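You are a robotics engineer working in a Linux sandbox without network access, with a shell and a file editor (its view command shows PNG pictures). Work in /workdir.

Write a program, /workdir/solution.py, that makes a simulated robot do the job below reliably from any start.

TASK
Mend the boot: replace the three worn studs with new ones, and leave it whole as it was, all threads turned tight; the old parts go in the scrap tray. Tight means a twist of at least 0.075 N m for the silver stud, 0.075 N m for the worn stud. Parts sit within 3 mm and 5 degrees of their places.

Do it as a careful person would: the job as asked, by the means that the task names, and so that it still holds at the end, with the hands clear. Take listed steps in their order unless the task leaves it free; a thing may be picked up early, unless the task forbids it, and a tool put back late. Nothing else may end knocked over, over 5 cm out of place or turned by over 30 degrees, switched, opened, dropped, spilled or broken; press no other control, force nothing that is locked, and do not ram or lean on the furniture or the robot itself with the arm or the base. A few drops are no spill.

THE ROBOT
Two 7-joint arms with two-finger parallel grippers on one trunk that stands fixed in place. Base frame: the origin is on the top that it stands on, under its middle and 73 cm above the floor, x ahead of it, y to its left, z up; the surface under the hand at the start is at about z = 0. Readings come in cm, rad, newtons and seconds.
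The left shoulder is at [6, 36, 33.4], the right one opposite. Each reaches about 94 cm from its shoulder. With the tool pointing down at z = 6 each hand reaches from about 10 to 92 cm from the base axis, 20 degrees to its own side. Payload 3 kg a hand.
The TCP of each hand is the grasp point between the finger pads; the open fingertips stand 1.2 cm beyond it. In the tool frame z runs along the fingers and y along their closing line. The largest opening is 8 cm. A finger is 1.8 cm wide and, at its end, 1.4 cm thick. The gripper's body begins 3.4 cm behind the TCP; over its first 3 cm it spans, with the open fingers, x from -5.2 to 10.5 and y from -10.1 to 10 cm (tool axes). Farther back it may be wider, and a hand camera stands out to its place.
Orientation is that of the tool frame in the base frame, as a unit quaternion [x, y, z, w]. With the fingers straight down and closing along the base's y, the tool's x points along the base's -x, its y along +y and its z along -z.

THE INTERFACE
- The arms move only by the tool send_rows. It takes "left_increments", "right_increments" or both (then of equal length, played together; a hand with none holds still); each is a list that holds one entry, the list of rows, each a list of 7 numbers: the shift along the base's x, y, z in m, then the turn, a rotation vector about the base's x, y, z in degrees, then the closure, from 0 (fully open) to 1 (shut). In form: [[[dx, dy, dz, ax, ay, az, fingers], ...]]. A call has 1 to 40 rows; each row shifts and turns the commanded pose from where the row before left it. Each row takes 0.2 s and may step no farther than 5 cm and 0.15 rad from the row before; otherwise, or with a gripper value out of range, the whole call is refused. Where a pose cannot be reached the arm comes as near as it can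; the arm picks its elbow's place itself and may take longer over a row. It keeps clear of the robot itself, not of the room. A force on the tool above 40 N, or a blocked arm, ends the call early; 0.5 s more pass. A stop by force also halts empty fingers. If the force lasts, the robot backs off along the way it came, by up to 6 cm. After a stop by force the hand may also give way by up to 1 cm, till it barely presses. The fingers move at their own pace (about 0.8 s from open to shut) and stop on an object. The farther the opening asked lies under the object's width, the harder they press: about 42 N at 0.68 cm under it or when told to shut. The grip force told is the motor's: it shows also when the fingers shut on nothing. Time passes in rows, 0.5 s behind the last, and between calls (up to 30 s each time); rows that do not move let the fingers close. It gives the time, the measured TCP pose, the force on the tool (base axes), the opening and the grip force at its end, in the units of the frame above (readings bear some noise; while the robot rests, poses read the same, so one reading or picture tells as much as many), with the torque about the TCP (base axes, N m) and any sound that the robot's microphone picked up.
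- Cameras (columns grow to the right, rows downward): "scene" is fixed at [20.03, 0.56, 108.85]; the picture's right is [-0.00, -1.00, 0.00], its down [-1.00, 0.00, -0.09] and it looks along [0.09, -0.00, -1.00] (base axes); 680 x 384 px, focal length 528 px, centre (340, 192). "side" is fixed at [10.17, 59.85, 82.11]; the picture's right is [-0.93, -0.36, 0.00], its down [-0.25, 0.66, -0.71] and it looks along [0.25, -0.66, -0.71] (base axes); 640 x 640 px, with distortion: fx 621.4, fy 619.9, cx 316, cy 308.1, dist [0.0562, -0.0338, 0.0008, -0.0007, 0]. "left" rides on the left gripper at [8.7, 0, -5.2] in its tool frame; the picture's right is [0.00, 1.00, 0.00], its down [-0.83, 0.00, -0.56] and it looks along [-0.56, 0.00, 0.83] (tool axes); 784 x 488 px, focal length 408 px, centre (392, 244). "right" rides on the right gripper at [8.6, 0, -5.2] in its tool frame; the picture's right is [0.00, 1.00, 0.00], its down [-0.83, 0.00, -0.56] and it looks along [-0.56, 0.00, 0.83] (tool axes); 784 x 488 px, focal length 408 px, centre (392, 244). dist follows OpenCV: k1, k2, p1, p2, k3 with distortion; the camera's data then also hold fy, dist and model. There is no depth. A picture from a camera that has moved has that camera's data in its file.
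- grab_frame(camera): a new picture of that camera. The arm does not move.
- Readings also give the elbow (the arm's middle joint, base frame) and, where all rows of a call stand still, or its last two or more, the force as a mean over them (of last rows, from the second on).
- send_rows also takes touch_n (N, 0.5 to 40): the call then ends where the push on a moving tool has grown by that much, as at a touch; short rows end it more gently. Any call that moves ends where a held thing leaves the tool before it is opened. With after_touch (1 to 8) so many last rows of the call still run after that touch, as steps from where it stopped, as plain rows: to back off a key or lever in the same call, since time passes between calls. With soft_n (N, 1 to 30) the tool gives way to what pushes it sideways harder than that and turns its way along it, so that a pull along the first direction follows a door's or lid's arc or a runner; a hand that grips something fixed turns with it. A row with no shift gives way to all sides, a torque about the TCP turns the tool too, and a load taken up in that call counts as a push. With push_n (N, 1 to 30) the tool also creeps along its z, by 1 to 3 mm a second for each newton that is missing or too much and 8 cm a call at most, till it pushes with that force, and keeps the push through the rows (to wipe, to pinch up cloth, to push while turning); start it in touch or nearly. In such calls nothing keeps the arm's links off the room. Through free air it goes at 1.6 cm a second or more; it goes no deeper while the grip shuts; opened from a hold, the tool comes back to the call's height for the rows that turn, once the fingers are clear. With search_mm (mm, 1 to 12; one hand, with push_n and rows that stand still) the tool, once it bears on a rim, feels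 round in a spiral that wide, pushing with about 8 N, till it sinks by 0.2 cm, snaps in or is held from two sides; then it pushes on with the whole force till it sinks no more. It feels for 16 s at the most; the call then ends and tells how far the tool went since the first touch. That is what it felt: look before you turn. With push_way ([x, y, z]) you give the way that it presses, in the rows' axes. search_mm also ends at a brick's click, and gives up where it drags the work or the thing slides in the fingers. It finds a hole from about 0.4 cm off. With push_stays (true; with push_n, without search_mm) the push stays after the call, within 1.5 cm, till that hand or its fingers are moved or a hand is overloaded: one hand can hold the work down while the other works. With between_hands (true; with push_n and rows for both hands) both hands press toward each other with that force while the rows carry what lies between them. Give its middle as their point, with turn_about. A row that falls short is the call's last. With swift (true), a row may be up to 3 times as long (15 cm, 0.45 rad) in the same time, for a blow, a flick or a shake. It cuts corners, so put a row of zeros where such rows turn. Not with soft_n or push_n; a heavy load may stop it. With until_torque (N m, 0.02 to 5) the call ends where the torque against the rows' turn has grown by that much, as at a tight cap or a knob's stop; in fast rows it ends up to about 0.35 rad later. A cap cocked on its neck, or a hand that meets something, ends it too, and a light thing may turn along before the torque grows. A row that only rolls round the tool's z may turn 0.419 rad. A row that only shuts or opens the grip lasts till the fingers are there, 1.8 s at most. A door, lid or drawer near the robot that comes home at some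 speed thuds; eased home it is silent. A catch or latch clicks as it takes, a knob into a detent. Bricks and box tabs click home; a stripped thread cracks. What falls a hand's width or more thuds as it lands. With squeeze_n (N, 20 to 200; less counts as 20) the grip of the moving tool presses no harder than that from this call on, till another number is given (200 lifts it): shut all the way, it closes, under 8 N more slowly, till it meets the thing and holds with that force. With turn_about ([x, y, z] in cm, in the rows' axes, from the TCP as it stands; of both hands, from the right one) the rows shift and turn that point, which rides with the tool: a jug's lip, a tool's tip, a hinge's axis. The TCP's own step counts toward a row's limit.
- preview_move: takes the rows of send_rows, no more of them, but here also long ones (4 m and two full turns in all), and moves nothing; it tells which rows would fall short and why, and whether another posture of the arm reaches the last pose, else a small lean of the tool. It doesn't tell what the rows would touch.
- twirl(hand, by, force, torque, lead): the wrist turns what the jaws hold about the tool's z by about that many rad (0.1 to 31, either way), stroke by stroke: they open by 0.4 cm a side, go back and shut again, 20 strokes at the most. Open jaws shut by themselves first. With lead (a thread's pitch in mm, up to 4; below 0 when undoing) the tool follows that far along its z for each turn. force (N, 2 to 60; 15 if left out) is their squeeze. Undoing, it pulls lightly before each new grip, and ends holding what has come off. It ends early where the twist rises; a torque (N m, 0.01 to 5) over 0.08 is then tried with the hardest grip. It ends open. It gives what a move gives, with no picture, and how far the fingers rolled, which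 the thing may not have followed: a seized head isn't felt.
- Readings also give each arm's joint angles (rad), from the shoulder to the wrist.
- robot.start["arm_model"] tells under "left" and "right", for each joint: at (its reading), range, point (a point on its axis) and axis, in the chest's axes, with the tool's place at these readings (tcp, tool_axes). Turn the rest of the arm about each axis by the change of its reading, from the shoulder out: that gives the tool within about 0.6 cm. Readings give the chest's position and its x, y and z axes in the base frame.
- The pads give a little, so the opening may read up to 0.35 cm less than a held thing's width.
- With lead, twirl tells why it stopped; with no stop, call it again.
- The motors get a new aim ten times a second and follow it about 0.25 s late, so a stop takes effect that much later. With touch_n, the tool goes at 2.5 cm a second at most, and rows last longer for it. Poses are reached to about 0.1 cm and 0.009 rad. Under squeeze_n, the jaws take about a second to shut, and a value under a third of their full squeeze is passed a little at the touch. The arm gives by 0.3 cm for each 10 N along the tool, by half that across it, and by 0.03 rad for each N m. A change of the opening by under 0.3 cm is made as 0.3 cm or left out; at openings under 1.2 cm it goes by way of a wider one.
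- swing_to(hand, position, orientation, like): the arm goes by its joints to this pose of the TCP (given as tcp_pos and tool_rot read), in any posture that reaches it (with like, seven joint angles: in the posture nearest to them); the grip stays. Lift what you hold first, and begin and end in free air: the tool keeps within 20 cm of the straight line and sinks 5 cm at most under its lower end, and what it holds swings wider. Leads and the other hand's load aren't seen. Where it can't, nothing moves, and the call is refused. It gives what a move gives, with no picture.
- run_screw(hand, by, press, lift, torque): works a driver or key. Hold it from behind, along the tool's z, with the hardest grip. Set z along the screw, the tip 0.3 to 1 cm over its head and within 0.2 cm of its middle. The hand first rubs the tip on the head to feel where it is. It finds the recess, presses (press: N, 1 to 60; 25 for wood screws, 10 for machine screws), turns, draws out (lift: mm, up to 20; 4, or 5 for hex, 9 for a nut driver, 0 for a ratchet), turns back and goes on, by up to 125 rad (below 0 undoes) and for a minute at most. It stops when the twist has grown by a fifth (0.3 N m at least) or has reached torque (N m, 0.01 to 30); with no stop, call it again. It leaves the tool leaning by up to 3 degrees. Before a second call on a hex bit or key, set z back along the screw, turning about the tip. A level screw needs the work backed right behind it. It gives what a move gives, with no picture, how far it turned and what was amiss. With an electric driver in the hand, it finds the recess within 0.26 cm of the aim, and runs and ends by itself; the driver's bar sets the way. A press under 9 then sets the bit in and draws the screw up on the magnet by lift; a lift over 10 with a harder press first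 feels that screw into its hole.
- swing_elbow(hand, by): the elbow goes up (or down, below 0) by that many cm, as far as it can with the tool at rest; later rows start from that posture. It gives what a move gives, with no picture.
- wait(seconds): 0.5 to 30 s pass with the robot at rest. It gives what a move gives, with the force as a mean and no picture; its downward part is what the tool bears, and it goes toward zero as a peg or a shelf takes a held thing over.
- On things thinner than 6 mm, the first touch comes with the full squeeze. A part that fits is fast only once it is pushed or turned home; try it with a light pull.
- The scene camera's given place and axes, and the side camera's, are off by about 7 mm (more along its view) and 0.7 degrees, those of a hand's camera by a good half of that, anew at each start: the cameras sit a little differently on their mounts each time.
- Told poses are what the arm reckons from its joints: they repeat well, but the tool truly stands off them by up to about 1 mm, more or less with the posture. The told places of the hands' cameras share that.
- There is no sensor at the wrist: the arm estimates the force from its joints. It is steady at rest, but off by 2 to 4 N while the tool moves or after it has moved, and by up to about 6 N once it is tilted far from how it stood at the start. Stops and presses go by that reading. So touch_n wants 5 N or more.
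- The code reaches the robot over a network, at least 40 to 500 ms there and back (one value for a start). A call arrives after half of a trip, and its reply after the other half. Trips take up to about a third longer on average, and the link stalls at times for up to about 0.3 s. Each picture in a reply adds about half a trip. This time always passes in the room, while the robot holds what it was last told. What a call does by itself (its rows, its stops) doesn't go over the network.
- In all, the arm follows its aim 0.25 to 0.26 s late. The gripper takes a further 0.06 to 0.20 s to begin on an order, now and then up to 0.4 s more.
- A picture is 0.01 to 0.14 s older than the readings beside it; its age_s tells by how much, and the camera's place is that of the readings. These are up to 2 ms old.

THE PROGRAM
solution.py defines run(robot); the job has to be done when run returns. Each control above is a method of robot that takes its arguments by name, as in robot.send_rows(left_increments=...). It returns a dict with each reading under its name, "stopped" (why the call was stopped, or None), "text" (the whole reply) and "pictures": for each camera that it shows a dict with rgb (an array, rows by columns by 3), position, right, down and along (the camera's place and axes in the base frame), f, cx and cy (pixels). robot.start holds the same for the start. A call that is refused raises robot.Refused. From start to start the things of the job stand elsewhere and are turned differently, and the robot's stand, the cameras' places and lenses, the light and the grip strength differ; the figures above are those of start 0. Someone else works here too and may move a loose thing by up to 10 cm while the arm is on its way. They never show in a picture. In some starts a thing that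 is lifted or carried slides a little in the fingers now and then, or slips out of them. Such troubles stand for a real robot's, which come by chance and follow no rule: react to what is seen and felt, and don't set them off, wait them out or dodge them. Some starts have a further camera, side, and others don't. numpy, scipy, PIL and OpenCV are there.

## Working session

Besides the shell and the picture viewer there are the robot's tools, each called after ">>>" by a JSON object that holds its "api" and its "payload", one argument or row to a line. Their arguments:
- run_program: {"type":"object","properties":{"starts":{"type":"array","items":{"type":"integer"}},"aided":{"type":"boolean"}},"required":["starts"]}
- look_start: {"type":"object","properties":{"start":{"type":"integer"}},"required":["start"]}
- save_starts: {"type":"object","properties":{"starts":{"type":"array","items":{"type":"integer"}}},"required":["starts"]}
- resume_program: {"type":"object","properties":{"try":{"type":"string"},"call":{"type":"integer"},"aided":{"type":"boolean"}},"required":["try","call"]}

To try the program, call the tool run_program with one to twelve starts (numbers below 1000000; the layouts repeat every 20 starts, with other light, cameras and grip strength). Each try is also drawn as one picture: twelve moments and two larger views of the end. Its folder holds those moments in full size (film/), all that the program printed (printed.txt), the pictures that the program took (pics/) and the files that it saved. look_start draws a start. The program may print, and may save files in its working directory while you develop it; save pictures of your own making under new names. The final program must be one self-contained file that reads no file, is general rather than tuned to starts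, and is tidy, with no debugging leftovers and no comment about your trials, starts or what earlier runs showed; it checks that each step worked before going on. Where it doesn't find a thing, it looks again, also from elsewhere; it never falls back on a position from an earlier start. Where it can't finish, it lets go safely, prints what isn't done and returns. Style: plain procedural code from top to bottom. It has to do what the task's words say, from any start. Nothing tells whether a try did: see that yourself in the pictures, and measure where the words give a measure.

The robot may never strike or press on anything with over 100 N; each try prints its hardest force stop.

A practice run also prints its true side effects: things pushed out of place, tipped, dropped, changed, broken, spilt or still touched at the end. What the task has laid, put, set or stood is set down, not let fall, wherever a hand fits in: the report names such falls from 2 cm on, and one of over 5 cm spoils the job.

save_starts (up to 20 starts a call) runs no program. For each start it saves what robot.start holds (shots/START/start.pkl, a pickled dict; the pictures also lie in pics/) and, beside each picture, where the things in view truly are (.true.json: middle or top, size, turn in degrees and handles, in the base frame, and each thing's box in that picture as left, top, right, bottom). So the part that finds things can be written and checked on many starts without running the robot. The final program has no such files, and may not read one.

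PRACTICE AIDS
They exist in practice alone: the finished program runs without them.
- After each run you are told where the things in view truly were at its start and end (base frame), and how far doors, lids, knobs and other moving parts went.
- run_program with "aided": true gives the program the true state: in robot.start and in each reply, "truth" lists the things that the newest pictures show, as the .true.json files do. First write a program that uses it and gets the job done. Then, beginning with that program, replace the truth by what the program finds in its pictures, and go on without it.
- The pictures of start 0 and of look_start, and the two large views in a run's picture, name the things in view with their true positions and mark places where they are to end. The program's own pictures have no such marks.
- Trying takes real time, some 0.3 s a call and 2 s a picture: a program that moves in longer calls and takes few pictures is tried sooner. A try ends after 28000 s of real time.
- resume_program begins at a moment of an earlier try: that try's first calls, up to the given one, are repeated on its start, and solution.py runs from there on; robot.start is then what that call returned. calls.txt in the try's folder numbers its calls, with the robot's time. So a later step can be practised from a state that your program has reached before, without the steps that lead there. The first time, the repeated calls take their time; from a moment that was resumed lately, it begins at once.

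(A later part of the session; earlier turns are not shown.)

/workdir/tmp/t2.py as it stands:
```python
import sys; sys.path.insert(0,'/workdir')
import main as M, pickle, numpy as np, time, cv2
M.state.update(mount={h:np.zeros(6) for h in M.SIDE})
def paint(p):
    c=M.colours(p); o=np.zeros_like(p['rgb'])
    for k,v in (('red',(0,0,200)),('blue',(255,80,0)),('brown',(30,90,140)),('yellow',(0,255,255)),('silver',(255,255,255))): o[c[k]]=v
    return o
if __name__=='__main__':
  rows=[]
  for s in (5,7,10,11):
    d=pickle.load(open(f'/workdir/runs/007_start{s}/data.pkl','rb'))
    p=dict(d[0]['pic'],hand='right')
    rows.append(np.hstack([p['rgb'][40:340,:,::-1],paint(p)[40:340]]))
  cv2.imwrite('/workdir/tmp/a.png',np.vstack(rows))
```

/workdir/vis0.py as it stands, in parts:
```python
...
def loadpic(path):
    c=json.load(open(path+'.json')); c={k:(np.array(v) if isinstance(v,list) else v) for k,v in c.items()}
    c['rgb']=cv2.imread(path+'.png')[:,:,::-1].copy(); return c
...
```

>>> {"api": "run_program", "payload": {
  "starts": [0,1,2,3,4,5,6,7,8,9,10,11],
  "aided": true
}}

```text
start 0: the program ran to its end; ended at 1393 s after 337 calls; force stops 0; side effects: none; picture: runs/009_start0/film.png
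truly, at the start (base frame, cm): silver stud middle [32.3, 9.3, 17.3], turned -90.0 degrees; silver stud middle [27.0, -24.0, 3.0], turned -90.0 degrees; silver stud middle [33.0, -24.0, 3.0], turned -90.0 degrees; silver stud middle [37.5, -3.3, 17.3], turned -90.0 degrees; silver stud middle [32.3, -9.1, 17.3], turned -90.0 degrees; silver stud middle [39.0, -24.0, 3.0], turned -90.0 degrees; worn stud middle [36.6, 9.3, 17.0], turned -90.0 degrees; worn stud middle [31.6, -3.3, 17.0], turned -90.0 degrees; worn stud middle [37.4, -9.1, 17.0], turned -90.0 degrees; scrap tray top [32.0, 24.5, 1.6], turned -90.0 degrees; mounted football boot middle [34.5, -0.4, 9.0], turned -90.0 degrees; football boot leaflet middle [62.1, -0.3, 13.3], turned -90.0 degrees
truly, at the end (base frame, cm): silver stud middle [32.3, 9.3, 17.3], turned -90.0 degrees; silver stud middle [36.6, 9.3, 17.3], turned -104.0 degrees; silver stud middle [31.6, -3.3, 17.3], turned -179.0 degrees; silver stud middle [37.5, -3.3, 17.3], turned -90.0 degrees; silver stud middle [32.3, -9.1, 17.3], turned -90.0 degrees; silver stud middle [37.4, -9.1, 17.3], turned -117.0 degrees; worn stud middle [32.2, 25.0, 2.5], turned -150.0 degrees; worn stud middle [29.6, 23.3, 2.5], turned -150.0 degrees; worn stud middle [34.9, 23.4, 2.5], turned -15.0 degrees; scrap tray top [32.0, 24.5, 1.6], turned -90.0 degrees
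end 1392.9 cpu 18

start 1: the program ran to its end; ended at 1378 s after 330 calls; force stops 0; side effects: none; picture: runs/009_start1/film.png
truly, at the start (base frame, cm): silver stud middle [32.4, 4.3, 17.3], turned -90.0 degrees; silver stud middle [27.0, -29.0, 3.0], turned -90.0 degrees; silver stud middle [33.0, -29.0, 3.0], turned -90.0 degrees; silver stud middle [37.5, -8.3, 17.3], turned -90.0 degrees; silver stud middle [32.3, -14.1, 17.3], turned -90.0 degrees; silver stud middle [39.0, -29.0, 3.0], turned -90.0 degrees; worn stud middle [36.7, 4.3, 17.0], turned -90.0 degrees; worn stud middle [31.6, -8.3, 17.0], turned -90.0 degrees; worn stud middle [37.4, -14.1, 17.0], turned -90.0 degrees; scrap tray top [32.0, 19.5, 1.6], turned -90.0 degrees; mounted football boot middle [34.5, -5.4, 9.0], turned -90.0 degrees; football boot leaflet middle [63.3, -6.2, 13.3], turned -87.0 degrees
truly, at the end (base frame, cm): silver stud middle [32.3, 4.3, 17.3], turned -90.0 degrees; silver stud middle [36.6, 4.3, 17.3], turned -109.0 degrees; silver stud middle [31.5, -8.3, 17.3], turned 177.0 degrees; silver stud middle [37.4, -8.3, 17.3], turned -90.0 degrees; silver stud middle [32.2, -14.1, 17.3], turned -90.0 degrees; silver stud middle [37.3, -14.1, 17.3], turned -121.0 degrees; worn stud middle [31.8, 19.8, 2.5], turned -75.0 degrees; worn stud middle [29.5, 17.9, 2.5], turned -150.0 degrees; worn stud middle [34.8, 18.4, 2.5], turned -15.0 degrees; scrap tray top [32.0, 19.5, 1.6], turned -90.0 degrees
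end 1377.8 cpu 19

start 2: the program ran to its end; ended at 819 s after 181 calls; force stops 0; side effects: none; picture: runs/009_start2/film.png
truly, at the start (base frame, cm): silver stud middle [32.3, 9.3, 17.3], turned -90.0 degrees; silver stud middle [27.0, -24.0, 3.0], turned -90.0 degrees; silver stud middle [33.0, -24.0, 3.0], turned -90.0 degrees; silver stud middle [37.5, -3.3, 17.3], turned -90.0 degrees; silver stud middle [32.3, -9.1, 17.3], turned -90.0 degrees; silver stud middle [39.0, -24.0, 3.0], turned -90.0 degrees; worn stud middle [36.6, 9.3, 17.0], turned -90.0 degrees; worn stud middle [31.6, -3.3, 17.0], turned -90.0 degrees; worn stud middle [37.4, -9.1, 17.0], turned -90.0 degrees; scrap tray top [32.0, 24.5, 1.6], turned -90.0 degrees; football boot leaflet middle [63.3, 6.2, 13.3], turned -89.0 degrees; scrap tray middle [32.0, 24.5, 2.5], turned -90.0 degrees
truly, at the end (base frame, cm): silver stud middle [32.3, 9.3, 17.3], turned -90.0 degrees; silver stud middle [36.6, 9.3, 17.6], turned -10.0 degrees; silver stud middle [33.0, -24.0, 3.0], turned -90.0 degrees; silver stud middle [37.5, -3.3, 17.3], turned -90.0 degrees; silver stud middle [32.3, -9.1, 17.3], turned -90.0 degrees; silver stud middle [39.0, -24.0, 3.0], turned -90.0 degrees; worn stud middle [32.2, 24.9, 2.5], turned -75.0 degrees; worn stud middle [29.7, 22.9, 2.5], turned -150.0 degrees; worn stud middle [34.9, 23.3, 2.5], turned -16.0 degrees; scrap tray top [32.0, 24.5, 1.6], turned -90.0 degrees; mounted football boot middle [34.5, -0.4, 9.0], turned -90.0 degrees; red work board middle [35.0, -0.5, 1.2], turned -90.0 degrees; scrap tray middle [32.0, 24.5, 2.5], turned -90.0 degrees; football boot leaflet middle [63.3, 6.2, 13.3], turned -89.0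 degrees
Not done: a new stud is not tight
end 818.7 cpu 11

start 3: the program ran to its end; ended at 678 s after 135 calls; force stops 0; side effects: none; picture: runs/009_start3/film.png
truly, at the start (base frame, cm): silver stud middle [32.4, 4.3, 17.3], turned -90.0 degrees; silver stud middle [27.0, -29.0, 3.0], turned -90.0 degrees; silver stud middle [33.0, -29.0, 3.0], turned -90.0 degrees; silver stud middle [37.5, -8.3, 17.3], turned -90.0 degrees; silver stud middle [32.3, -14.1, 17.3], turned -90.0 degrees; silver stud middle [39.0, -29.0, 3.0], turned -90.0 degrees; worn stud middle [36.7, 4.3, 17.0], turned -90.0 degrees; worn stud middle [31.6, -8.3, 17.0], turned -90.0 degrees; worn stud middle [37.4, -14.1, 17.0], turned -90.0 degrees; scrap tray top [32.0, 19.5, 1.6], turned -90.0 degrees; football boot leaflet middle [62.3, -7.0, 13.3], turned -89.0 degrees; mounted football boot middle [34.5, -5.4, 9.0], turned -90.0 degrees
truly, at the end (base frame, cm): silver stud middle [32.3, 4.3, 17.3], turned -90.0 degrees; silver stud middle [27.0, -29.0, 3.0], turned -90.0 degrees; silver stud middle [33.0, -29.0, 3.0], turned -90.0 degrees; silver stud middle [37.5, -8.3, 17.3], turned -90.0 degrees; silver stud middle [32.3, -14.1, 17.3], turned -90.0 degrees; silver stud middle [39.0, -29.0, 3.0], turned -90.0 degrees; worn stud middle [32.3, 20.0, 2.5], turned -150.0 degrees; worn stud middle [30.3, 18.0, 2.5], turned -150.0 degrees; worn stud middle [34.8, 22.1, 2.5], turned -90.0 degrees; scrap tray top [32.0, 19.5, 1.6], turned -90.0 degrees; mounted football boot middle [34.5, -5.4, 9.0], turned -90.0 degrees; football boot leaflet middle [62.3, -7.0, 13.3], turned -89.0 degrees; scrap tray middle [32.0, 19.5, 2.5], turned -90.0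 degrees; red work board middle [35.0, -5.5, 1.2], turned -90.0 degrees
Not done: the studs and sockets of the boot were not all found
end 677.9 cpu 9

start 4: the program ran to its end; ended at 1482 s after 339 calls; force stops 0; side effects: none; picture: runs/009_start4/film.png
truly, at the start (base frame, cm): silver stud middle [32.4, 4.3, 17.3], turned -90.0 degrees; silver stud middle [27.0, -29.0, 3.0], turned -90.0 degrees; silver stud middle [33.0, -29.0, 3.0], turned -90.0 degrees; silver stud middle [37.5, -8.3, 17.3], turned -90.0 degrees; silver stud middle [32.3, -14.1, 17.3], turned -90.0 degrees; silver stud middle [39.0, -29.0, 3.0], turned -90.0 degrees; worn stud middle [36.7, 4.3, 17.0], turned -90.0 degrees; worn stud middle [31.6, -8.3, 17.0], turned -90.0 degrees; worn stud middle [37.4, -14.1, 17.0], turned -90.0 degrees; scrap tray top [32.0, 19.5, 1.6], turned -90.0 degrees; football boot leaflet middle [62.9, -11.9, 13.3], turned -88.0 degrees
truly, at the end (base frame, cm): silver stud middle [32.3, 4.3, 17.3], turned -90.0 degrees; silver stud middle [36.6, 4.3, 17.3], turned -110.0 degrees; silver stud middle [31.5, -8.3, 17.3], turned 177.0 degrees; silver stud middle [37.4, -8.3, 17.3], turned -90.0 degrees; silver stud middle [32.2, -14.1, 17.3], turned -90.0 degrees; silver stud middle [37.3, -14.1, 17.3], turned -121.0 degrees; worn stud middle [32.9, 20.0, 2.5], turned 105.0 degrees; worn stud middle [29.6, 18.3, 2.5], turned -151.0 degrees; worn stud middle [35.5, 18.3, 2.5], turned -15.0 degrees; scrap tray top [32.0, 19.5, 1.6], turned -90.0 degrees
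end 1481.4 cpu 17

start 5: the program ran to its end; ended at 1407 s after 334 calls; force stops 0; side effects: none; picture: runs/009_start5/film.png
truly, at the start (base frame, cm): silver stud middle [32.3, 4.3, 17.3], turned -90.0 degrees; silver stud middle [27.0, -29.0, 3.0], turned -90.0 degrees; silver stud middle [33.0, -29.0, 3.0], turned -90.0 degrees; silver stud middle [37.5, -8.3, 17.3], turned -90.0 degrees; silver stud middle [32.3, -14.1, 17.3], turned -90.0 degrees; silver stud middle [39.0, -29.0, 3.0], turned -90.0 degrees; worn stud middle [36.6, 4.3, 17.0], turned -90.0 degrees; worn stud middle [31.6, -8.3, 17.0], turned -90.0 degrees; worn stud middle [37.4, -14.1, 17.0], turned -90.0 degrees; scrap tray top [32.0, 19.5, 1.6], turned -90.0 degrees; football boot leaflet middle [63.5, -0.9, 13.3], turned -88.0 degrees
truly, at the end (base frame, cm): silver stud middle [32.3, 4.3, 17.3], turned -90.0 degrees; silver stud middle [36.6, 4.3, 17.3], turned -109.0 degrees; silver stud middle [31.6, -8.3, 17.3], turned 177.0 degrees; silver stud middle [37.5, -8.3, 17.3], turned -90.0 degrees; silver stud middle [32.3, -14.1, 17.3], turned -90.0 degrees; silver stud middle [37.4, -14.1, 17.3], turned -104.0 degrees; worn stud middle [32.8, 19.8, 2.5], turned -75.0 degrees; worn stud middle [29.7, 18.3, 2.5], turned -150.0 degrees; worn stud middle [36.1, 18.1, 2.4], turned -20.0 degrees; scrap tray top [32.0, 19.5, 1.6], turned -90.0 degrees
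end 1406.9 cpu 17

start 6: the program ran to its end; ended at 987 s after 286 calls; force stops 0; side effects: none; picture: runs/009_start6/film.png
truly, at the start (base frame, cm): silver stud middle [32.4, 4.3, 17.3], turned -90.0 degrees; silver stud middle [27.0, -29.0, 3.0], turned -90.0 degrees; silver stud middle [33.0, -29.0, 3.0], turned -90.0 degrees; silver stud middle [37.5, -8.3, 17.3], turned -90.0 degrees; silver stud middle [32.3, -14.1, 17.3], turned -90.0 degrees; silver stud middle [39.0, -29.0, 3.0], turned -90.0 degrees; worn stud middle [36.7, 4.3, 17.0], turned -90.0 degrees; worn stud middle [31.6, -8.3, 17.0], turned -90.0 degrees; worn stud middle [37.4, -14.1, 17.0], turned -90.0 degrees; scrap tray top [32.0, 19.5, 1.6], turned -90.0 degrees; football boot leaflet middle [62.9, -4.2, 13.3], turned -87.0 degrees; mounted football boot middle [34.5, -5.4, 9.0], turned -90.0 degrees
truly, at the end (base frame, cm): silver stud middle [32.3, 4.3, 17.3], turned -90.0 degrees; silver stud middle [27.0, -29.0, 3.0], turned -90.0 degrees; silver stud middle [33.0, -29.0, 3.0], turned -90.0 degrees; silver stud middle [37.5, -8.3, 17.3], turned -90.0 degrees; silver stud middle [32.3, -14.1, 17.3], turned -90.0 degrees; silver stud middle [39.0, -29.0, 3.0], turned -90.0 degrees; worn stud middle [31.9, 19.8, 2.5], turned -75.0 degrees; worn stud middle [29.6, 17.8, 2.5], turned -150.0 degrees; worn stud middle [34.8, 18.4, 2.5], turned -15.0 degrees; scrap tray top [32.0, 19.5, 1.6], turned -90.0 degrees; red work board middle [35.0, -5.5, 1.2], turned -90.0 degrees; mounted football boot middle [34.5, -5.5, 9.0], turned -90.0 degrees; football boot leaflet middle [62.9, -4.2, 13.3], turned -87.0 degrees
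Not done: not all sockets have a new stud
end 987.1 cpu 19

start 7: the program ran to its end; ended at 1401 s after 329 calls; force stops 0; side effects: none; picture: runs/009_start7/film.png
truly, at the start (base frame, cm): silver stud middle [32.3, 4.3, 17.3], turned -90.0 degrees; silver stud middle [27.0, -29.0, 3.0], turned -90.0 degrees; silver stud middle [33.0, -29.0, 3.0], turned -90.0 degrees; silver stud middle [37.5, -8.3, 17.3], turned -90.0 degrees; silver stud middle [32.3, -14.1, 17.3], turned -90.0 degrees; worn stud middle [36.6, 4.3, 17.0], turned -90.0 degrees; worn stud middle [31.6, -8.3, 17.0], turned -90.0 degrees; worn stud middle [37.4, -14.1, 17.0], turned -90.0 degrees; scrap tray top [32.0, 19.5, 1.6], turned -90.0 degrees; football boot leaflet middle [62.8, -2.4, 13.3], turned -89.0 degrees; mounted football boot middle [34.5, -5.4, 9.0], turned -90.0 degrees
truly, at the end (base frame, cm): silver stud middle [32.4, 4.3, 17.3], turned -90.0 degrees; silver stud middle [36.7, 4.3, 17.3], turned -108.0 degrees; silver stud middle [31.6, -8.3, 17.3], turned 177.0 degrees; silver stud middle [37.5, -8.3, 17.3], turned -90.0 degrees; silver stud middle [32.3, -14.1, 17.3], turned -90.0 degrees; silver stud middle [37.4, -14.1, 17.3], turned -121.0 degrees; worn stud middle [31.8, 19.9, 2.5], turned -75.0 degrees; worn stud middle [29.6, 17.8, 2.5], turned -150.0 degrees; worn stud middle [34.2, 18.4, 2.5], turned -15.0 degrees; scrap tray top [32.0, 19.5, 1.6], turned -90.0 degrees
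end 1401.2 cpu 18

start 8: the program ran to its end; ended at 711 s after 155 calls; force stops 0; side effects: none; picture: runs/009_start8/film.png
truly, at the start (base frame, cm): silver stud middle [32.3, 4.3, 17.3], turned -90.0 degrees; silver stud middle [27.0, -29.0, 3.0], turned -90.0 degrees; silver stud middle [33.0, -29.0, 3.0], turned -90.0 degrees; silver stud middle [37.5, -8.3, 17.3], turned -90.0 degrees; silver stud middle [32.3, -14.1, 17.3], turned -90.0 degrees; silver stud middle [39.0, -29.0, 3.0], turned -90.0 degrees; worn stud middle [36.6, 4.3, 17.0], turned -90.0 degrees; worn stud middle [31.6, -8.3, 17.0], turned -90.0 degrees; worn stud middle [37.4, -14.1, 17.0], turned -90.0 degrees; scrap tray top [32.0, 19.5, 1.6], turned -90.0 degrees; mounted football boot middle [34.5, -5.4, 9.0], turned -90.0 degrees
truly, at the end (base frame, cm): silver stud middle [32.3, 4.3, 17.3], turned -90.0 degrees; silver stud middle [27.0, -29.0, 3.0], turned -90.0 degrees; silver stud middle [33.0, -29.0, 3.0], turned -90.0 degrees; silver stud middle [37.5, -8.3, 17.3], turned -90.0 degrees; silver stud middle [32.3, -14.1, 17.3], turned -90.0 degrees; silver stud middle [39.0, -29.0, 3.0], turned -90.0 degrees; worn stud middle [32.2, 19.9, 2.5], turned -150.0 degrees; worn stud middle [30.2, 17.9, 2.5], turned -150.0 degrees; worn stud middle [34.7, 18.4, 2.5], turned -15.0 degrees; scrap tray top [32.0, 19.5, 1.6], turned -90.0 degrees; mounted football boot middle [34.5, -5.5, 9.0], turned -90.0 degrees; football boot leaflet middle [63.7, -9.5, 13.3], turned -89.0 degrees; scrap tray middle [32.0, 19.5, 2.5], turned -90.0 degrees; red work board middle [35.0, -5.5, 1.2], turned -90.0 degrees
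Not done: the studs and sockets of the boot were not all found
end 710.8 cpu 13

start 9: the program ran to its end; ended at 693 s after 141 calls; force stops 0; side effects: none; picture: runs/009_start9/film.png
truly, at the start (base frame, cm): silver stud middle [32.4, 4.3, 17.3], turned -90.0 degrees; silver stud middle [27.0, -29.0, 3.0], turned -90.0 degrees; silver stud middle [33.0, -29.0, 3.0], turned -90.0 degrees; silver stud middle [37.5, -8.3, 17.3], turned -90.0 degrees; silver stud middle [32.3, -14.1, 17.3], turned -90.0 degrees; silver stud middle [39.0, -29.0, 3.0], turned -90.0 degrees; worn stud middle [36.7, 4.3, 17.0], turned -90.0 degrees; worn stud middle [31.6, -8.3, 17.0], turned -90.0 degrees; worn stud middle [37.4, -14.1, 17.0], turned -90.0 degrees; scrap tray top [32.0, 19.5, 1.6], turned -90.0 degrees; mounted football boot middle [34.5, -5.4, 9.0], turned -90.0 degrees; football boot leaflet middle [62.8, -2.2, 13.3], turned -88.0 degrees; scrap tray middle [32.0, 19.5, 2.5], turned -90.0 degrees
truly, at the end (base frame, cm): silver stud middle [32.3, 4.3, 17.3], turned -90.0 degrees; silver stud middle [27.0, -29.0, 3.0], turned -90.0 degrees; silver stud middle [33.0, -29.0, 3.0], turned -90.0 degrees; silver stud middle [37.5, -8.3, 17.3], turned -90.0 degrees; silver stud middle [32.3, -14.1, 17.3], turned -90.0 degrees; silver stud middle [39.0, -29.0, 3.0], turned -90.0 degrees; worn stud middle [31.6, 20.0, 2.4], turned -146.0 degrees; worn stud middle [34.3, 18.5, 2.5], turned -15.0 degrees; worn stud middle [29.6, 17.9, 2.5], turned -92.0 degrees; scrap tray top [32.0, 19.5, 1.6], turned -90.0 degrees; mounted football boot middle [34.5, -5.5, 9.0], turned -90.0 degrees; football boot leaflet middle [62.8, -2.2, 13.3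], turned -88.0 degrees; scrap tray middle [32.0, 19.5, 2.5], turned -90.0 degrees; red work board middle [35.0, -5.5, 1.2], turned -90.0 degrees
Not done: the studs and sockets of the boot were not all found
end 692.6 cpu 9

start 10: the program ran to its end; ended at 1482 s after 334 calls; force stops 0; side effects: none; picture: runs/009_start10/film.png
truly, at the start (base frame, cm): silver stud middle [32.4, 14.3, 17.3], turned -90.0 degrees; silver stud middle [27.0, -19.0, 3.0], turned -90.0 degrees; silver stud middle [33.0, -19.0, 3.0], turned -90.0 degrees; silver stud middle [37.5, 1.7, 17.3], turned -90.0 degrees; silver stud middle [32.3, -4.1, 17.3], turned -90.0 degrees; silver stud middle [39.0, -19.0, 3.0], turned -90.0 degrees; worn stud middle [36.7, 14.3, 17.0], turned -90.0 degrees; worn stud middle [31.6, 1.7, 17.0], turned -90.0 degrees; worn stud middle [37.4, -4.1, 17.0], turned -90.0 degrees; scrap tray top [32.0, 29.5, 1.6], turned -90.0 degrees; football boot leaflet middle [62.5, 4.8, 13.3], turned -89.0 degrees; mounted football boot middle [34.5, 4.6, 9.0], turned -90.0 degrees; scrap tray middle [32.0, 29.5, 2.5], turned -90.0 degrees; red work board middle [35.0, 4.5, 1.2], turned -90.0 degrees
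truly, at the end (base frame, cm): silver stud middle [32.3, 14.3, 17.3], turned -90.0 degrees; silver stud middle [36.6, 14.3, 17.3], turned -38.0 degrees; silver stud middle [31.5, 1.7, 17.3], turned -177.0 degrees; silver stud middle [37.4, 1.7, 17.3], turned -90.0 degrees; silver stud middle [32.3, -4.1, 17.3], turned -90.0 degrees; silver stud middle [37.4, -4.1, 17.3], turned -115.0 degrees; worn stud middle [32.9, 29.9, 2.5], turned -75.0 degrees; worn stud middle [29.8, 28.5, 2.5], turned -152.0 degrees; worn stud middle [35.0, 28.5, 2.5], turned -75.0 degrees; scrap tray top [32.0, 29.5, 1.6], turned -90.0 degrees
end 1482.2 cpu 18

start 11: the program ran to its end; ended at 1502 s after 333 calls; force stops 0; side effects: none; picture: runs/009_start11/film.png
truly, at the start (base frame, cm): silver stud middle [32.4, -0.7, 17.3], turned -90.0 degrees; silver stud middle [27.0, -34.0, 3.0], turned -90.0 degrees; silver stud middle [33.0, -34.0, 3.0], turned -90.0 degrees; silver stud middle [37.5, -13.3, 17.3], turned -90.0 degrees; silver stud middle [32.3, -19.1, 17.3], turned -90.0 degrees; silver stud middle [39.0, -34.0, 3.0], turned -90.0 degrees; worn stud middle [36.7, -0.7, 17.0], turned -90.0 degrees; worn stud middle [31.6, -13.3, 17.0], turned -90.0 degrees; worn stud middle [37.4, -19.1, 17.0], turned -90.0 degrees; scrap tray top [32.0, 14.5, 1.6], turned -90.0 degrees; mounted football boot middle [34.5, -10.4, 9.0], turned -90.0 degrees; football boot leaflet middle [64.1, -12.4, 13.3], turned -90.0 degrees; scrap tray middle [32.0, 14.5, 2.5], turned -90.0 degrees; red work board middle [35.0, -10.5, 1.2], turned -90.0 degrees
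truly, at the end (base frame, cm): silver stud middle [32.3, -0.7, 17.3], turned -90.0 degrees; silver stud middle [36.6, -0.7, 17.3], turned -114.0 degrees; silver stud middle [31.5, -13.3, 17.3], turned 174.0 degrees; silver stud middle [37.4, -13.3, 17.3], turned -90.0 degrees; silver stud middle [32.1, -19.1, 17.3], turned -90.0 degrees; silver stud middle [37.2, -19.1, 17.3], turned -3.0 degrees; worn stud middle [32.3, 15.0, 2.5], turned -151.0 degrees; worn stud middle [30.3, 12.9, 2.5], turned -90.0 degrees; worn stud middle [34.8, 16.9, 2.5], turned -90.0 degrees; scrap tray top [32.0, 14.5, 1.6], turned -90.0 degrees
end 1502.0 cpu 19
```

```bash
cd /workdir; ls runs/009_start0; for s in 0 1 2 3 4 5 6 7 8 9 10 11; do echo == $s; grep -E 'mount ' runs/009_start$s/log.txt | grep -v TRUTH; grep -E 'sound|thud|crack|left the|leaves' runs/009_start$s/log.txt | cut -c1-200 | head -5; done
```

```text
calls.txt
film
film.png
log.txt
pics
printed.txt
solution.py
== 0
   34.6 #26 mount [-0.12  0.07 -0.17] [-0.3  -0.14 -0.04] sole 16.84959855493916
  696.3 #138 mount [ 0.35  0.41 -0.09] [-0.12  0.12  0.04] sole 16.608448442132804
== 1
   33.0 #23 mount [-0.15 -0.24  0.69] [-0.22  0.1  -0.05] sole 16.86763716732383
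  684.5 #136 mount [0.09 0.03 0.29] [-0.31 -0.08 -0.05] sole 16.616584368078964
== 2
   30.3 #23 mount [-0.19  0.02  0.19] [-0.25  0.03  0.04] sole 16.748115610603683
  684.3 #132 mount [-0.05 -0.09  0.57] [-0.27 -0.34 -0.1 ] sole 16.689388635175906
== 3
   31.6 #21 mount [ 0.02  0.07 -0.1 ] [ 0.16 -0.03  0.  ] sole 16.74848247461036
== 4
   34.8 #20 mount [-0.07  0.02  0.13] [-0.63  0.2  -0.01] sole 16.776009247960133
  740.4 #143 mount [-0.24  0.2   0.45] [0.03 0.   0.04] sole 16.69027389412249
== 5
   35.1 #21 mount [ 0.39 -0.08  0.08] [-0.13  0.09  0.1 ] sole 16.781812445514042
  722.0 #132 mount [ 0.11 -0.12 -0.31] [ 0.25 -0.   -0.07] sole 16.73002336041947
== 6
   33.5 #24 mount [ 0.01 -0.34 -0.15] [-0.09  0.16 -0.02] sole 16.740180964180443
  700.4 #139 mount [ 0.3  -0.02 -0.18] [-0.01 -0.24 -0.23] sole 16.294549447685014
== 7
   34.0 #21 mount [-0.1   0.15 -0.65] [-0.09 -0.04 -0.23] sole 16.805066047380326
  703.9 #130 mount [-0.2   0.22 -0.51] [0.16 0.22 0.17] sole 16.59133557202545
== 8
   30.4 #19 mount [-0.1  -0.11  0.66] [-0.1  -0.05 -0.02] sole 16.82707133501821
  693.4 #138 mount [-0.07 -0.53 -0.17] [-0.04 -0.18 -0.08] sole 16.718538004610156
== 9
   32.7 #21 mount [ 0.19 -0.19 -0.05] [-0.11 -0.03  0.04] sole 16.79091604019228
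== 10
   35.5 #21 mount [0.14 0.05 0.22] [ 0.21 -0.03  0.01] sole 16.780569632336743
  727.7 #138 mount [ 0.25 -0.52  0.15] [ 0.08  0.09 -0.03] sole 16.765978593709136
== 11
   43.2 #23 mount [-0.38  0.33 -0.18] [-0.45 -0.07  0.05] sole 16.828142398861107
  727.5 #135 mount [-0.3  -0.21 -0.16] [ 0.02 -0.21 -0.06] sole 16.664059606703102
```

```bash
cd /workdir; awk '/>> take_new_stud/{c++} c==1' runs/009_start0/log.txt | sed -E 's/ q \[[^]]*\]//; s/the force on the tool changed.*/TOUCH/' | cut -c1-230 | head -100
```

```text
  700.4 #142 >> take_new_stud [left]
  702.3 #143    . send_ l 2  [34.15, -1.39, 40.0] F [-1.4, -2.0, -1.5] w 2.77   
  706.9 #144    . send_ l 20  [35.26, -21.79, 24.22] F [-0.2, -1.0, -0.3] w 2.77   
  707.8 #145    . send_ l 1  [35.41, -21.79, 24.1] F [-0.4, -1.2, 0.4] w 2.77   
  708.6 #146    . send_ l 1  [35.31, -21.81, 24.14] F [0.2, -1.2, 0.2] w 2.77   
  708.6 #147 PIC left
  708.6 #147   = rack_in [] -> {area=70.13 at=[ 32.87 -23.84   2.4 ]}
  708.6 #147   = studs_in_rack [{area=70.13 at=[ 32.87 -23.84   2.4 ]}] -> [{kind=new at=[ 26.93 -23.97   2.4 ] turn=0.97 score=0.56} {kind=new at=[ 32.95 -23.94   2.4 ] turn=-1.07 score=0.56} {kind=new at=[ 38.97 -23.94   2.4 ] t
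  710.2 #148    . send_ l 3  [26.93, -23.93, 24.15] F [-0.4, -1.9, -0.6] w 2.77   
  711.4 #149    . swing l  [[by 20]] [26.89, -23.95, 24.1] F [-0.3, -1.7, -1.5] w 2.77   ['left hand out of reach, approached as far as the arm can: row 1']
  718.6 #150    . send_ l 6 [[touch_n 10]] [26.94, -23.98, 7.69] F [-0.4, -0.7, -1.0] w 2.77   
  718.6 #151 PIC left
  718.6 #151   = look_closely [left new [ 26.93 -23.97   2.4 ] -119.03] -> {kind=new at=[ 27.05 -23.99   2.4 ] turn=-0.13 score=0.60}
  718.6 #151   = crossing [[{kind=new at=[ 26.93 -23.97   2.4 ] turn=0.97 score=0.56} {kind=new at=[ 27.05 -23.99   2.4 ] turn=-0.13 score=0.60}]] -> [[ 27.08 -23.89   2.59] 0.05]
  720.0 #152    . send_ l 1  [27.17, -23.83, 6.87] F [-0.3, 0.1, 0.0] w 2.77   
  721.6 #153    . send_ l 1 [[touch_n 10]] [27.14, -23.82, 4.5] F [0.2, -1.6, -0.7] w 2.77   
  724.6 #154    . send_ l 15 [[touch_n 6]] [27.17, -23.89, 3.73] F [-1.7, -1.6, 0.8] w 2.77  stopped in row 12 (left hand): TOUCH
  724.6 #154   = straddle [left {kind=new at=[ 27.13 -23.86   2.59] turn=-0.13 score=0.60} -120.13] -> True
  725.4 #155    . send_ l 1  [26.99, -23.92, 3.96] F [-1.3, -2.2, -2.0] w 2.77   
  726.2 #156    . send_ l 1  [27.09, -23.94, 3.86] F [-0.1, -0.9, -0.9] w 2.77   
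  727.7 #157    . send_ l 2  [27.1, -23.94, 3.85] F [-0.3, -0.9, -0.8] w 1.48   
  729.5 #158    . send_ l 6 [[touch_n 12]] [27.13, -23.9, 5.14] F [-1.2, -0.9, -2.6] w 1.48   
  727.7 #158       TRUTH [('silver', [27.1, -24.0, 4.3], 1, -90.0)]
  729.5 #158 << take_new_stud  -> True
  729.5 #158 >> start_thread [left {kind=socket at=[36.64  9.34 16.61] turn=4.02 score=0.78}]
  731.6 #159    . send_ l 7  [27.12, -23.84, 24.06] F [-1.7, -1.4, -1.9] w 1.48   
  729.5 #159       TRUTH [('silver', [27.1, -23.9, 23.3], 2, -90.0)]
  735.0 #160    . send_ l 14  [36.62, 9.28, 24.04] F [-0.3, -2.2, -1.5] w 1.48   
  731.6 #160       TRUTH [('silver', [36.7, 9.3, 23.3], 1, 4.0), ('scrap ', [32.0, 24.5, 2.5], 0, -90.0)]
  735.9 #161    . send_ l 1  [36.65, 9.3, 24.14] F [-0.9, -3.1, -1.9] w 1.48   
  736.7 #162    . send_ l 1  [36.72, 9.44, 21.92] F [-0.8, -2.1, -0.4] w 1.48   
  735.9 #162       TRUTH [('silver', [36.8, 9.4, 21.2], 2, 4.0)]
  737.6 #163    . send_ l 1  [36.63, 9.33, 21.9] F [0.1, -2.4, 0.4] w 1.48   
  737.6 #164 PIC left
  737.6 #164   = sight_held [left] -> {at=[-0.14  0.07  1.45] tilt=0.74 score=0.64}
  739.7 #165    . send_ l 1 [[touch_n 10]] [36.6, 9.29, 19.36] F [0.2, -2.0, 0.1] w 1.48   
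  737.6 #165       TRUTH [('silver', [36.7, 9.2, 18.6], 2, 4.0)]
  742.1 #166    . send_ l 15 [[touch_n 6]] [36.55, 9.33, 18.64] F [-1.9, 0.6, -0.4] w 1.44  stopped in row 9 (left hand): TOUCH
  739.7 #166       TRUTH [('silver', [36.6, 9.3, 17.9], 0, 4.0)]
  746.7 #167    . send_ l 20 [[push_n 5] [turn_about [0.14 0.01 -2.03]]] [36.74, 9.35, 18.6] F [-6.3, -3.9, 5.2] w 1.44   
  747.8 #168    . send_ l 8 [[touch_n 5]] [36.73, 9.35, 18.6] F [-1.2, -2.8, 0.3] w 1.44  stopped in row 2 (left hand): TOUCH
  749.1 #169    . send_ l 2  [36.82, 9.46, 18.57] F [-1.2, -2.1, 0.1] w 2.77   
  749.1 #169 << start_thread  -> [36.65  9.36 17.16]
  749.1 #169 >> tighten [left [36.65  9.36 17.16]]
  750.1 #170    . send_ l 2  [36.81, 9.49, 22.5] F [0.1, -2.0, -1.9] w 2.77   
  751.2 #171    . send_ l 2  [36.67, 9.27, 22.48] F [0.4, -2.0, -0.8] w 2.77   
  752.0 #172    . send_ l 1  [36.66, 9.36, 22.48] F [0.2, -2.2, -0.4] w 2.77   
  752.0 #173 PIC left
  752.0 #173   = look_closely [left new [36.65  9.36 17.16] -156.00] -> {kind=new at=[36.67  9.29 17.16] turn=32.91 score=0.63}
  757.1 #174    . send_ l 20  [36.63, 9.34, 22.43] F [-2.0, -1.4, -1.1] w 2.77   
  757.1 #175 PIC left
  757.1 #175   = look_closely [left new [36.65  9.36 17.16] -16.00] -> {kind=new at=[36.64  9.35 17.16] turn=34.32 score=0.62}
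  757.1 #175   = crossing [[{kind=new at=[36.67  9.29 17.16] turn=32.91 score=0.63} {kind=new at=[36.64  9.35 17.16] turn=34.32 score=0.62}]] -> [[36.66  9.32 17.14] 0.03]
  757.1 #175   = measure_stud [left [36.65  9.36 17.16]] -> {kind=new at=[36.66  9.32 17.14] turn=34.32 score=0.62}
  760.2 #176    . send_ l 10  [36.66, 9.37, 21.1] F [-1.6, -2.0, 0.5] w 2.77   
  761.8 #177    . send_ l 1 [[touch_n 10]] [36.6, 9.32, 18.6] F [-1.2, -0.4, 0.1] w 2.77   
  763.1 #178    . send_ l 2  [36.64, 9.33, 18.62] F [1.5, -0.3, 0.2] w 1.44   
  823.6 #179    . twirl l  [[by 17] [force 25] [torque 0.12] [lead 1.00]] [36.65, 9.28, 18.4] F [-1.3, -0.8, -0.3] w 2.44 17.0  
  763.1 #179       TRUTH [('silver', [36.6, 9.3, 17.6], 0, -11.0)]
  824.6 #180    . send_ l 2  [36.65, 9.28, 18.4] F [-1.3, -0.8, -0.4] w 2.77   
  825.6 #181    . send_ l 2  [36.58, 9.21, 22.5] F [-0.5, -0.7, -1.4] w 2.77   
  826.5 #182    . send_ l 1  [36.7, 9.33, 22.45] F [-1.0, -1.1, -0.9] w 2.77   
  827.3 #183    . send_ l 1  [36.66, 9.31, 22.38] F [-1.1, -0.7, 0.2] w 2.77   
  827.3 #184 PIC left
  827.3 #184   = look_closely [left new [36.66  9.32 17.14] -156.03] -> {kind=new at=[36.86  9.34 17.14] turn=18.99 score=0.63}
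  832.6 #185    . send_ l 21  [36.67, 9.35, 22.4] F [-0.8, -1.9, -1.1] w 2.77   
  832.6 #186 PIC left
  832.6 #186   = look_closely [left new [36.66  9.32 17.14] -16.03] -> {kind=new at=[36.44  9.43 17.14] turn=19.79 score=0.51}
  832.6 #186   = crossing [[{kind=new at=[36.86  9.34 17.14] turn=18.99 score=0.63} {kind=new at=[36.44  9.43 17.14] turn=19.79 score=0.51}]] -> [[36.66  9.31 16.85] 0.05]
  832.6 #186   = measure_stud [left [36.66  9.32 17.14]] -> {kind=new at=[36.66  9.31 16.85] turn=19.79 score=0.51}
  836.2 #187    . send_ l 13  [36.7, 9.27, 20.87] F [-1.3, -1.9, -1.1] w 2.77   
  837.2 #188    . send_ l 1  [36.6, 9.4, 20.74] F [-0.6, -2.2, -0.7] w 2.77   
  838.0 #189    . send_ l 1  [36.74, 9.23, 20.85] F [-1.4, -0.8, -1.0] w 2.77   
  839.7 #190    . send_ l 1 [[touch_n 10]] [36.63, 9.32, 18.27] F [0.2, -0.7, -1.0] w 2.77   
  841.0 #191    . send_ l 2  [36.66, 9.32, 18.26] F [1.5, -0.8, -0.6] w 1.44   
  899.1 #192    . twirl l  [[by 17] [force 25] [torque 0.12] [lead 1.00]] [36.63, 9.28, 18.0] F [-1.8, -1.8, -1.4] w 2.48 13.98 the twist at the wrist rose to the torque asked for 
  841.0 #192       TRUTH [('silver', [36.6, 9.3, 17.3], 0, -102.0)]
  900.1 #193    . send_ l 2  [36.63, 9.27, 18.0] F [-1.7, -2.1, -1.1] w 2.77   
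  901.2 #194    . send_ l 2  [36.57, 9.35, 22.15] F [-0.6, -2.2, -2.3] w 2.77   
  902.0 #195    . send_ l 1  [36.68, 9.21, 22.14] F [-1.7, -1.5, -2.0] w 2.77   
  903.5 #196    . send_ l 4  [36.58, 9.34, 22.15] F [-1.3, -1.3, -0.7] w 2.77   
  903.5 #197 PIC left
  903.5 #197   = look_closely [left new [36.66  9.31 16.85] -156.04] -> {kind=new at=[36.78  9.33 16.85] turn=48.36 score=0.60}
  908.7 #198    . send_ l 21  [36.57, 9.26, 22.14] F [-1.7, -0.1, -0.7] w 2.77   
  909.6 #199    . send_ l 1  [36.7, 9.37, 22.15] F [-1.9, -0.6, -0.6] w 2.77   
  909.6 #200 PIC left
  909.6 #200   = look_closely [left new [36.66  9.31 16.85] -16.04] -> {kind=new at=[36.49  9.4  16.85] turn=47.68 score=0.57}
  909.6 #200   = crossing [[{kind=new at=[36.78  9.33 16.85] turn=48.36 score=0.60} {kind=new at=[36.49  9.4  16.85] turn=47.68 score=0.57}]] -> [[36.64  9.31 16.65] 0.04]
  909.6 #200   = measure_stud [left [36.66  9.31 16.85]] -> {kind=new at=[36.64  9.31 16.65] turn=47.68 score=0.57}
  912.4 #201    . send_ l 9  [36.59, 9.25, 20.67] F [-0.8, -0.5, -0.7] w 2.77   
  913.2 #202    . send_ l 1  [36.7, 9.32, 20.57] F [-1.1, -1.1, -0.8] w 2.77   
  914.9 #203    . send_ l 1 [[touch_n 10]] [36.57, 9.32, 18.11] F [-1.5, -0.2, -0.4] w 2.77   
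  916.3 #204    . send_ l 2  [36.6, 9.34, 18.11] F [0.3, 0.5, -0.3] w 1.44   
  927.6 #205    . twirl l  [[by 8.65] [force 25] [torque 0.12] [lead 1.00]] [36.61, 9.32, 18.09] F [-1.4, -1.0, 0.0] w 2.48 0.035 the twist at the wrist rose to the torque asked for 
  928.6 #206    . send_ l 2  [36.61, 9.32, 18.08] F [-1.5, -1.1, 0.0] w 2.77   
  928.6 #206 << tighten  -> True
  929.9 #207    . send_ l 3  [36.62, 9.37, 24.14] F [-1.0, -1.2, -2.0] w 2.77   
  932.9 #208    . send_ l 12  [34.53, -1.01, 40.02] F [-1.8, -1.1, -2.5] w 2.77   
  933.8 #209    . send_ l 1  [34.67, -0.92, 39.99] F [-1.3, -2.0, -2.3] w 2.77   
  933.8 #210 PIC left
```

```bash
cd /workdir; cat > lg.sh <<'E'
#!/bin/bash
sed -E 's/ q \[[^]]*\]//; s/the force on the tool changed.*/TOUCH/; s/kind=//g; s/ +/ /g' runs/$1/log.txt
E
chmod +x lg.sh; ./lg.sh 009_start2 | tail -8 | cut -c1-200; echo; ./lg.sh 009_start3 | tail -14 | cut -c1-200; echo;  ./lg.sh 009_start6 | awk '/>> take_new_stud/{c++} c==1' | cut -c1-200 | head -32; echo; ./lg.sh 009_start8 | tail -6 | cut -c1-200; ./lg.sh 009_start9 | tail -6 | cut -c1-200
```

```text
 813.6 #178 . send_ l 1 [36.61, 9.31, 22.55] F [-0.1, 0.9, 1.0] w 2.78 
 813.6 #179 PIC left
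 813.6 #179 = look_closely [left new [36.63 9.3 17.21] -156.07] -> {new at=[36.87 9.4 17.21] turn=18.43 score=0.58}
 818.7 #180 . send_ l 21 [36.63, 9.29, 22.52] F [-0.7, -0.6, 1.7] w 2.78 
 818.7 #181 PIC left
 818.7 #181 = look_closely [left new [36.63 9.3 17.21] -16.07] -> None
 818.7 #181 = measure_stud [left [36.63 9.3 17.21]] -> None
 818.7 #181 << tighten -> False

 666.4 #125 PIC right
 669.7 #126 . send_ r 10 [34.99, 18.03, 40.0] F [-1.0, -0.8, 1.3] w 2.16 
 666.4 #126 TRUTH [('scrap ', [32.0, 19.5, 2.5], 0, -90.0)]
 669.7 #127 PIC right
 672.2 #128 . send_ r 7 [45.06, -8.07, 42.02] F [0.0, -1.2, 1.0] w 2.16 
 669.7 #128 TRUTH [('red wo', [35.0, -5.5, 1.2], 0, -90.0)]
 673.0 #129 . send_ r 1 [44.95, -7.91, 42.04] F [0.2, -1.3, 1.4] w 2.16 
 673.9 #130 . send_ r 1 [45.04, -8.05, 42.04] F [-0.1, -2.0, 1.1] w 2.16 
 673.9 #131 PIC right
 676.1 #132 . send_ r 5 [44.94, 8.06, 41.86] F [-0.6, -1.9, 0.3] w 2.16 
 673.9 #132 TRUTH [('scrap ', [32.0, 19.5, 2.5], 0, -90.0)]
 677.0 #133 . send_ r 1 [45.04, 7.94, 42.11] F [-0.3, -1.6, 0.6] w 2.16 
 677.9 #134 . send_ r 1 [44.95, 8.05, 41.93] F [0.6, -1.4, 0.9] w 2.16 
 677.9 #135 PIC right

 705.8 #145 >> take_new_stud [left]
 707.9 #146 . send_ l 2 [34.25, -6.13, 40.06] F [-1.6, -0.2, -1.2] w 2.81 
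 710.5 #147 . send_ l 9 [31.11, -25.86, 23.71] F [-2.1, -0.1, -1.3] w 2.81 
 711.4 #148 . send_ l 1 [31.25, -25.82, 23.85] F [-2.1, -0.6, -1.8] w 2.81 
 712.2 #149 . send_ l 1 [31.2, -25.85, 23.78] F [-2.1, -0.8, -2.0] w 2.81 
 712.2 #150 PIC left
 712.2 #150 = rack_in [] -> {area=64.55 at=[ 32.82 -28.73 2.4 ]}
 712.2 #150 = studs_in_rack [{area=64.55 at=[ 32.82 -28.73 2.4 ]}] -> [{new at=[ 32.89 -28.89 2.4 ] turn=2.08 score=0.53} {new at=[ 27.13 -28.91 2.4 ] turn=-2.25 score=0.51} {new at=[ 38.64 -28.86 2.4
 715.0 #151 . send_ l 9 [27.1, -28.86, 23.79] F [-0.7, -0.3, -0.6] w 2.81 
 716.4 #152 . swing l [[by 20]] [27.13, -28.85, 23.81] F [-0.9, -0.1, -0.8] w 2.81 ['left hand out of reach, approached as far as the arm can: row 1']
 723.4 #153 . send_ l 6 [[touch_n 10]] [27.11, -28.91, 7.7] F [-2.1, 0.0, -2.0] w 2.81 
 723.4 #154 PIC left
 723.4 #154 = look_closely [left new [ 27.13 -28.91 2.4 ] -122.25] -> None
 723.4 #154 << take_new_stud -> False
 725.5 #155 . send_ l 6 [27.08, -28.87, 23.79] F [-1.3, -0.4, -1.8] w 2.81 
 729.8 #156 . send_ l 18 [34.33, -6.03, 40.0] F [-0.6, -0.8, -1.5] w 2.81 
 729.8 #157 PIC left
 729.8 #157 = survey_boot [left] -> [{new at=[32.18 3.94 16.29] turn=2.26 score=0.63} {new at=[ 32.15 -13.98 16.29] turn=0.28 score=0.58} {new at=[37.23 -8.33 16.29] turn=-1.05 score=0.61} {socket at=

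 708.9 #152 . send_ l 7 [45.01, -7.99, 42.01] F [-2.0, 0.6, 2.4] w 7.99 
 706.7 #152 TRUTH [('red wo', [35.0, -5.5, 1.2], 0, -90.0)]
 708.9 #153 PIC left
 710.8 #154 . send_ l 4 [44.98, 8.08, 42.02] F [-1.1, -1.0, 0.1] w 7.99 
 708.9 #154 TRUTH [('scrap ', [32.0, 19.5, 2.5], 0, -90.0)]
 710.8 #155 PIC left
 689.8 #137 . send_ l 1 [44.95, -7.94, 41.91] F [0.5, 1.4, -0.2] w 8.01 
 690.6 #138 . send_ l 1 [45.05, -7.98, 42.09] F [-0.7, 1.7, -0.9] w 8.01 
 690.6 #139 PIC left
 692.6 #140 . send_ l 4 [45.01, 8.07, 41.98] F [0.5, -0.3, -1.4] w 8.01 
 690.6 #140 TRUTH [('scrap ', [32.0, 19.5, 2.5], 0, -90.0)]
 692.6 #141 PIC left
```

```bash
cd /workdir; ls runs/009_start2/pics | tail -4; ls runs/009_start3/pics | tail -14| grep png; ls runs/009_start6/pics | grep png | sed -n '20,32p' | tr '\n' ' '; cat > tmp/pair.py <<'E'
import sys; sys.path.insert(0,'/workdir'); sys.path.insert(0,'/workdir/tmp')
import main as M, numpy as np, cv2
from vis0 import loadpic
from t2 import paint
rows=[]
for a in sys.argv[1:]:
    p=dict(loadpic('/workdir/runs/'+a.replace(':','/pics/')),hand='right')
    im=p['rgb'][:,:,::-1].copy(); cv2.putText(im,a,(5,15),0,0.5,(0,255,0),1)
    rows.append(np.hstack([im,paint(p)])[:350])
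cv2.imwrite('/workdir/tmp/a.png',np.vstack(rows))
E
python3 tmp/pair.py 009_start2:181_left 009_start3:125_right 009_start6:154_left 009_start8:155_left 009_start9:139_left
```

```text
204_left.json
204_left.png
206_left.json
206_left.png
134_right.png
141_right.png
143_right.png
146_right.png
148_right.png
152_right.png
156_right.png
097_right.png 102_right.png 109_right.png 115_right.png 133_right.png 138_right.png 146_right.png 150_left.png 152_left.png 156_left.png 158_left.png 160_left.png 162_left.png Traceback (most recent call last):
  File "/workdir/tmp/pair.py", line 7, in <module>
    p=dict(loadpic('/workdir/runs/'+a.replace(':','/pics/')),hand='right')
           ~~~~~~~^^^^^^^^^^^^^^^^^^^^^^^^^^^^^^^^^^^^^^^^^^
  File "/workdir/vis0.py", line 7, in loadpic
    c=json.load(open(path+'.json')); c={k:(np.array(v) if isinstance(v,list) else v) for k,v in c.items()}
                ~~~~^^^^^^^^^^^^^^
FileNotFoundError: [Errno 2] No such file or directory: '/workdir/runs/009_start2/pics/181_left.json'
```

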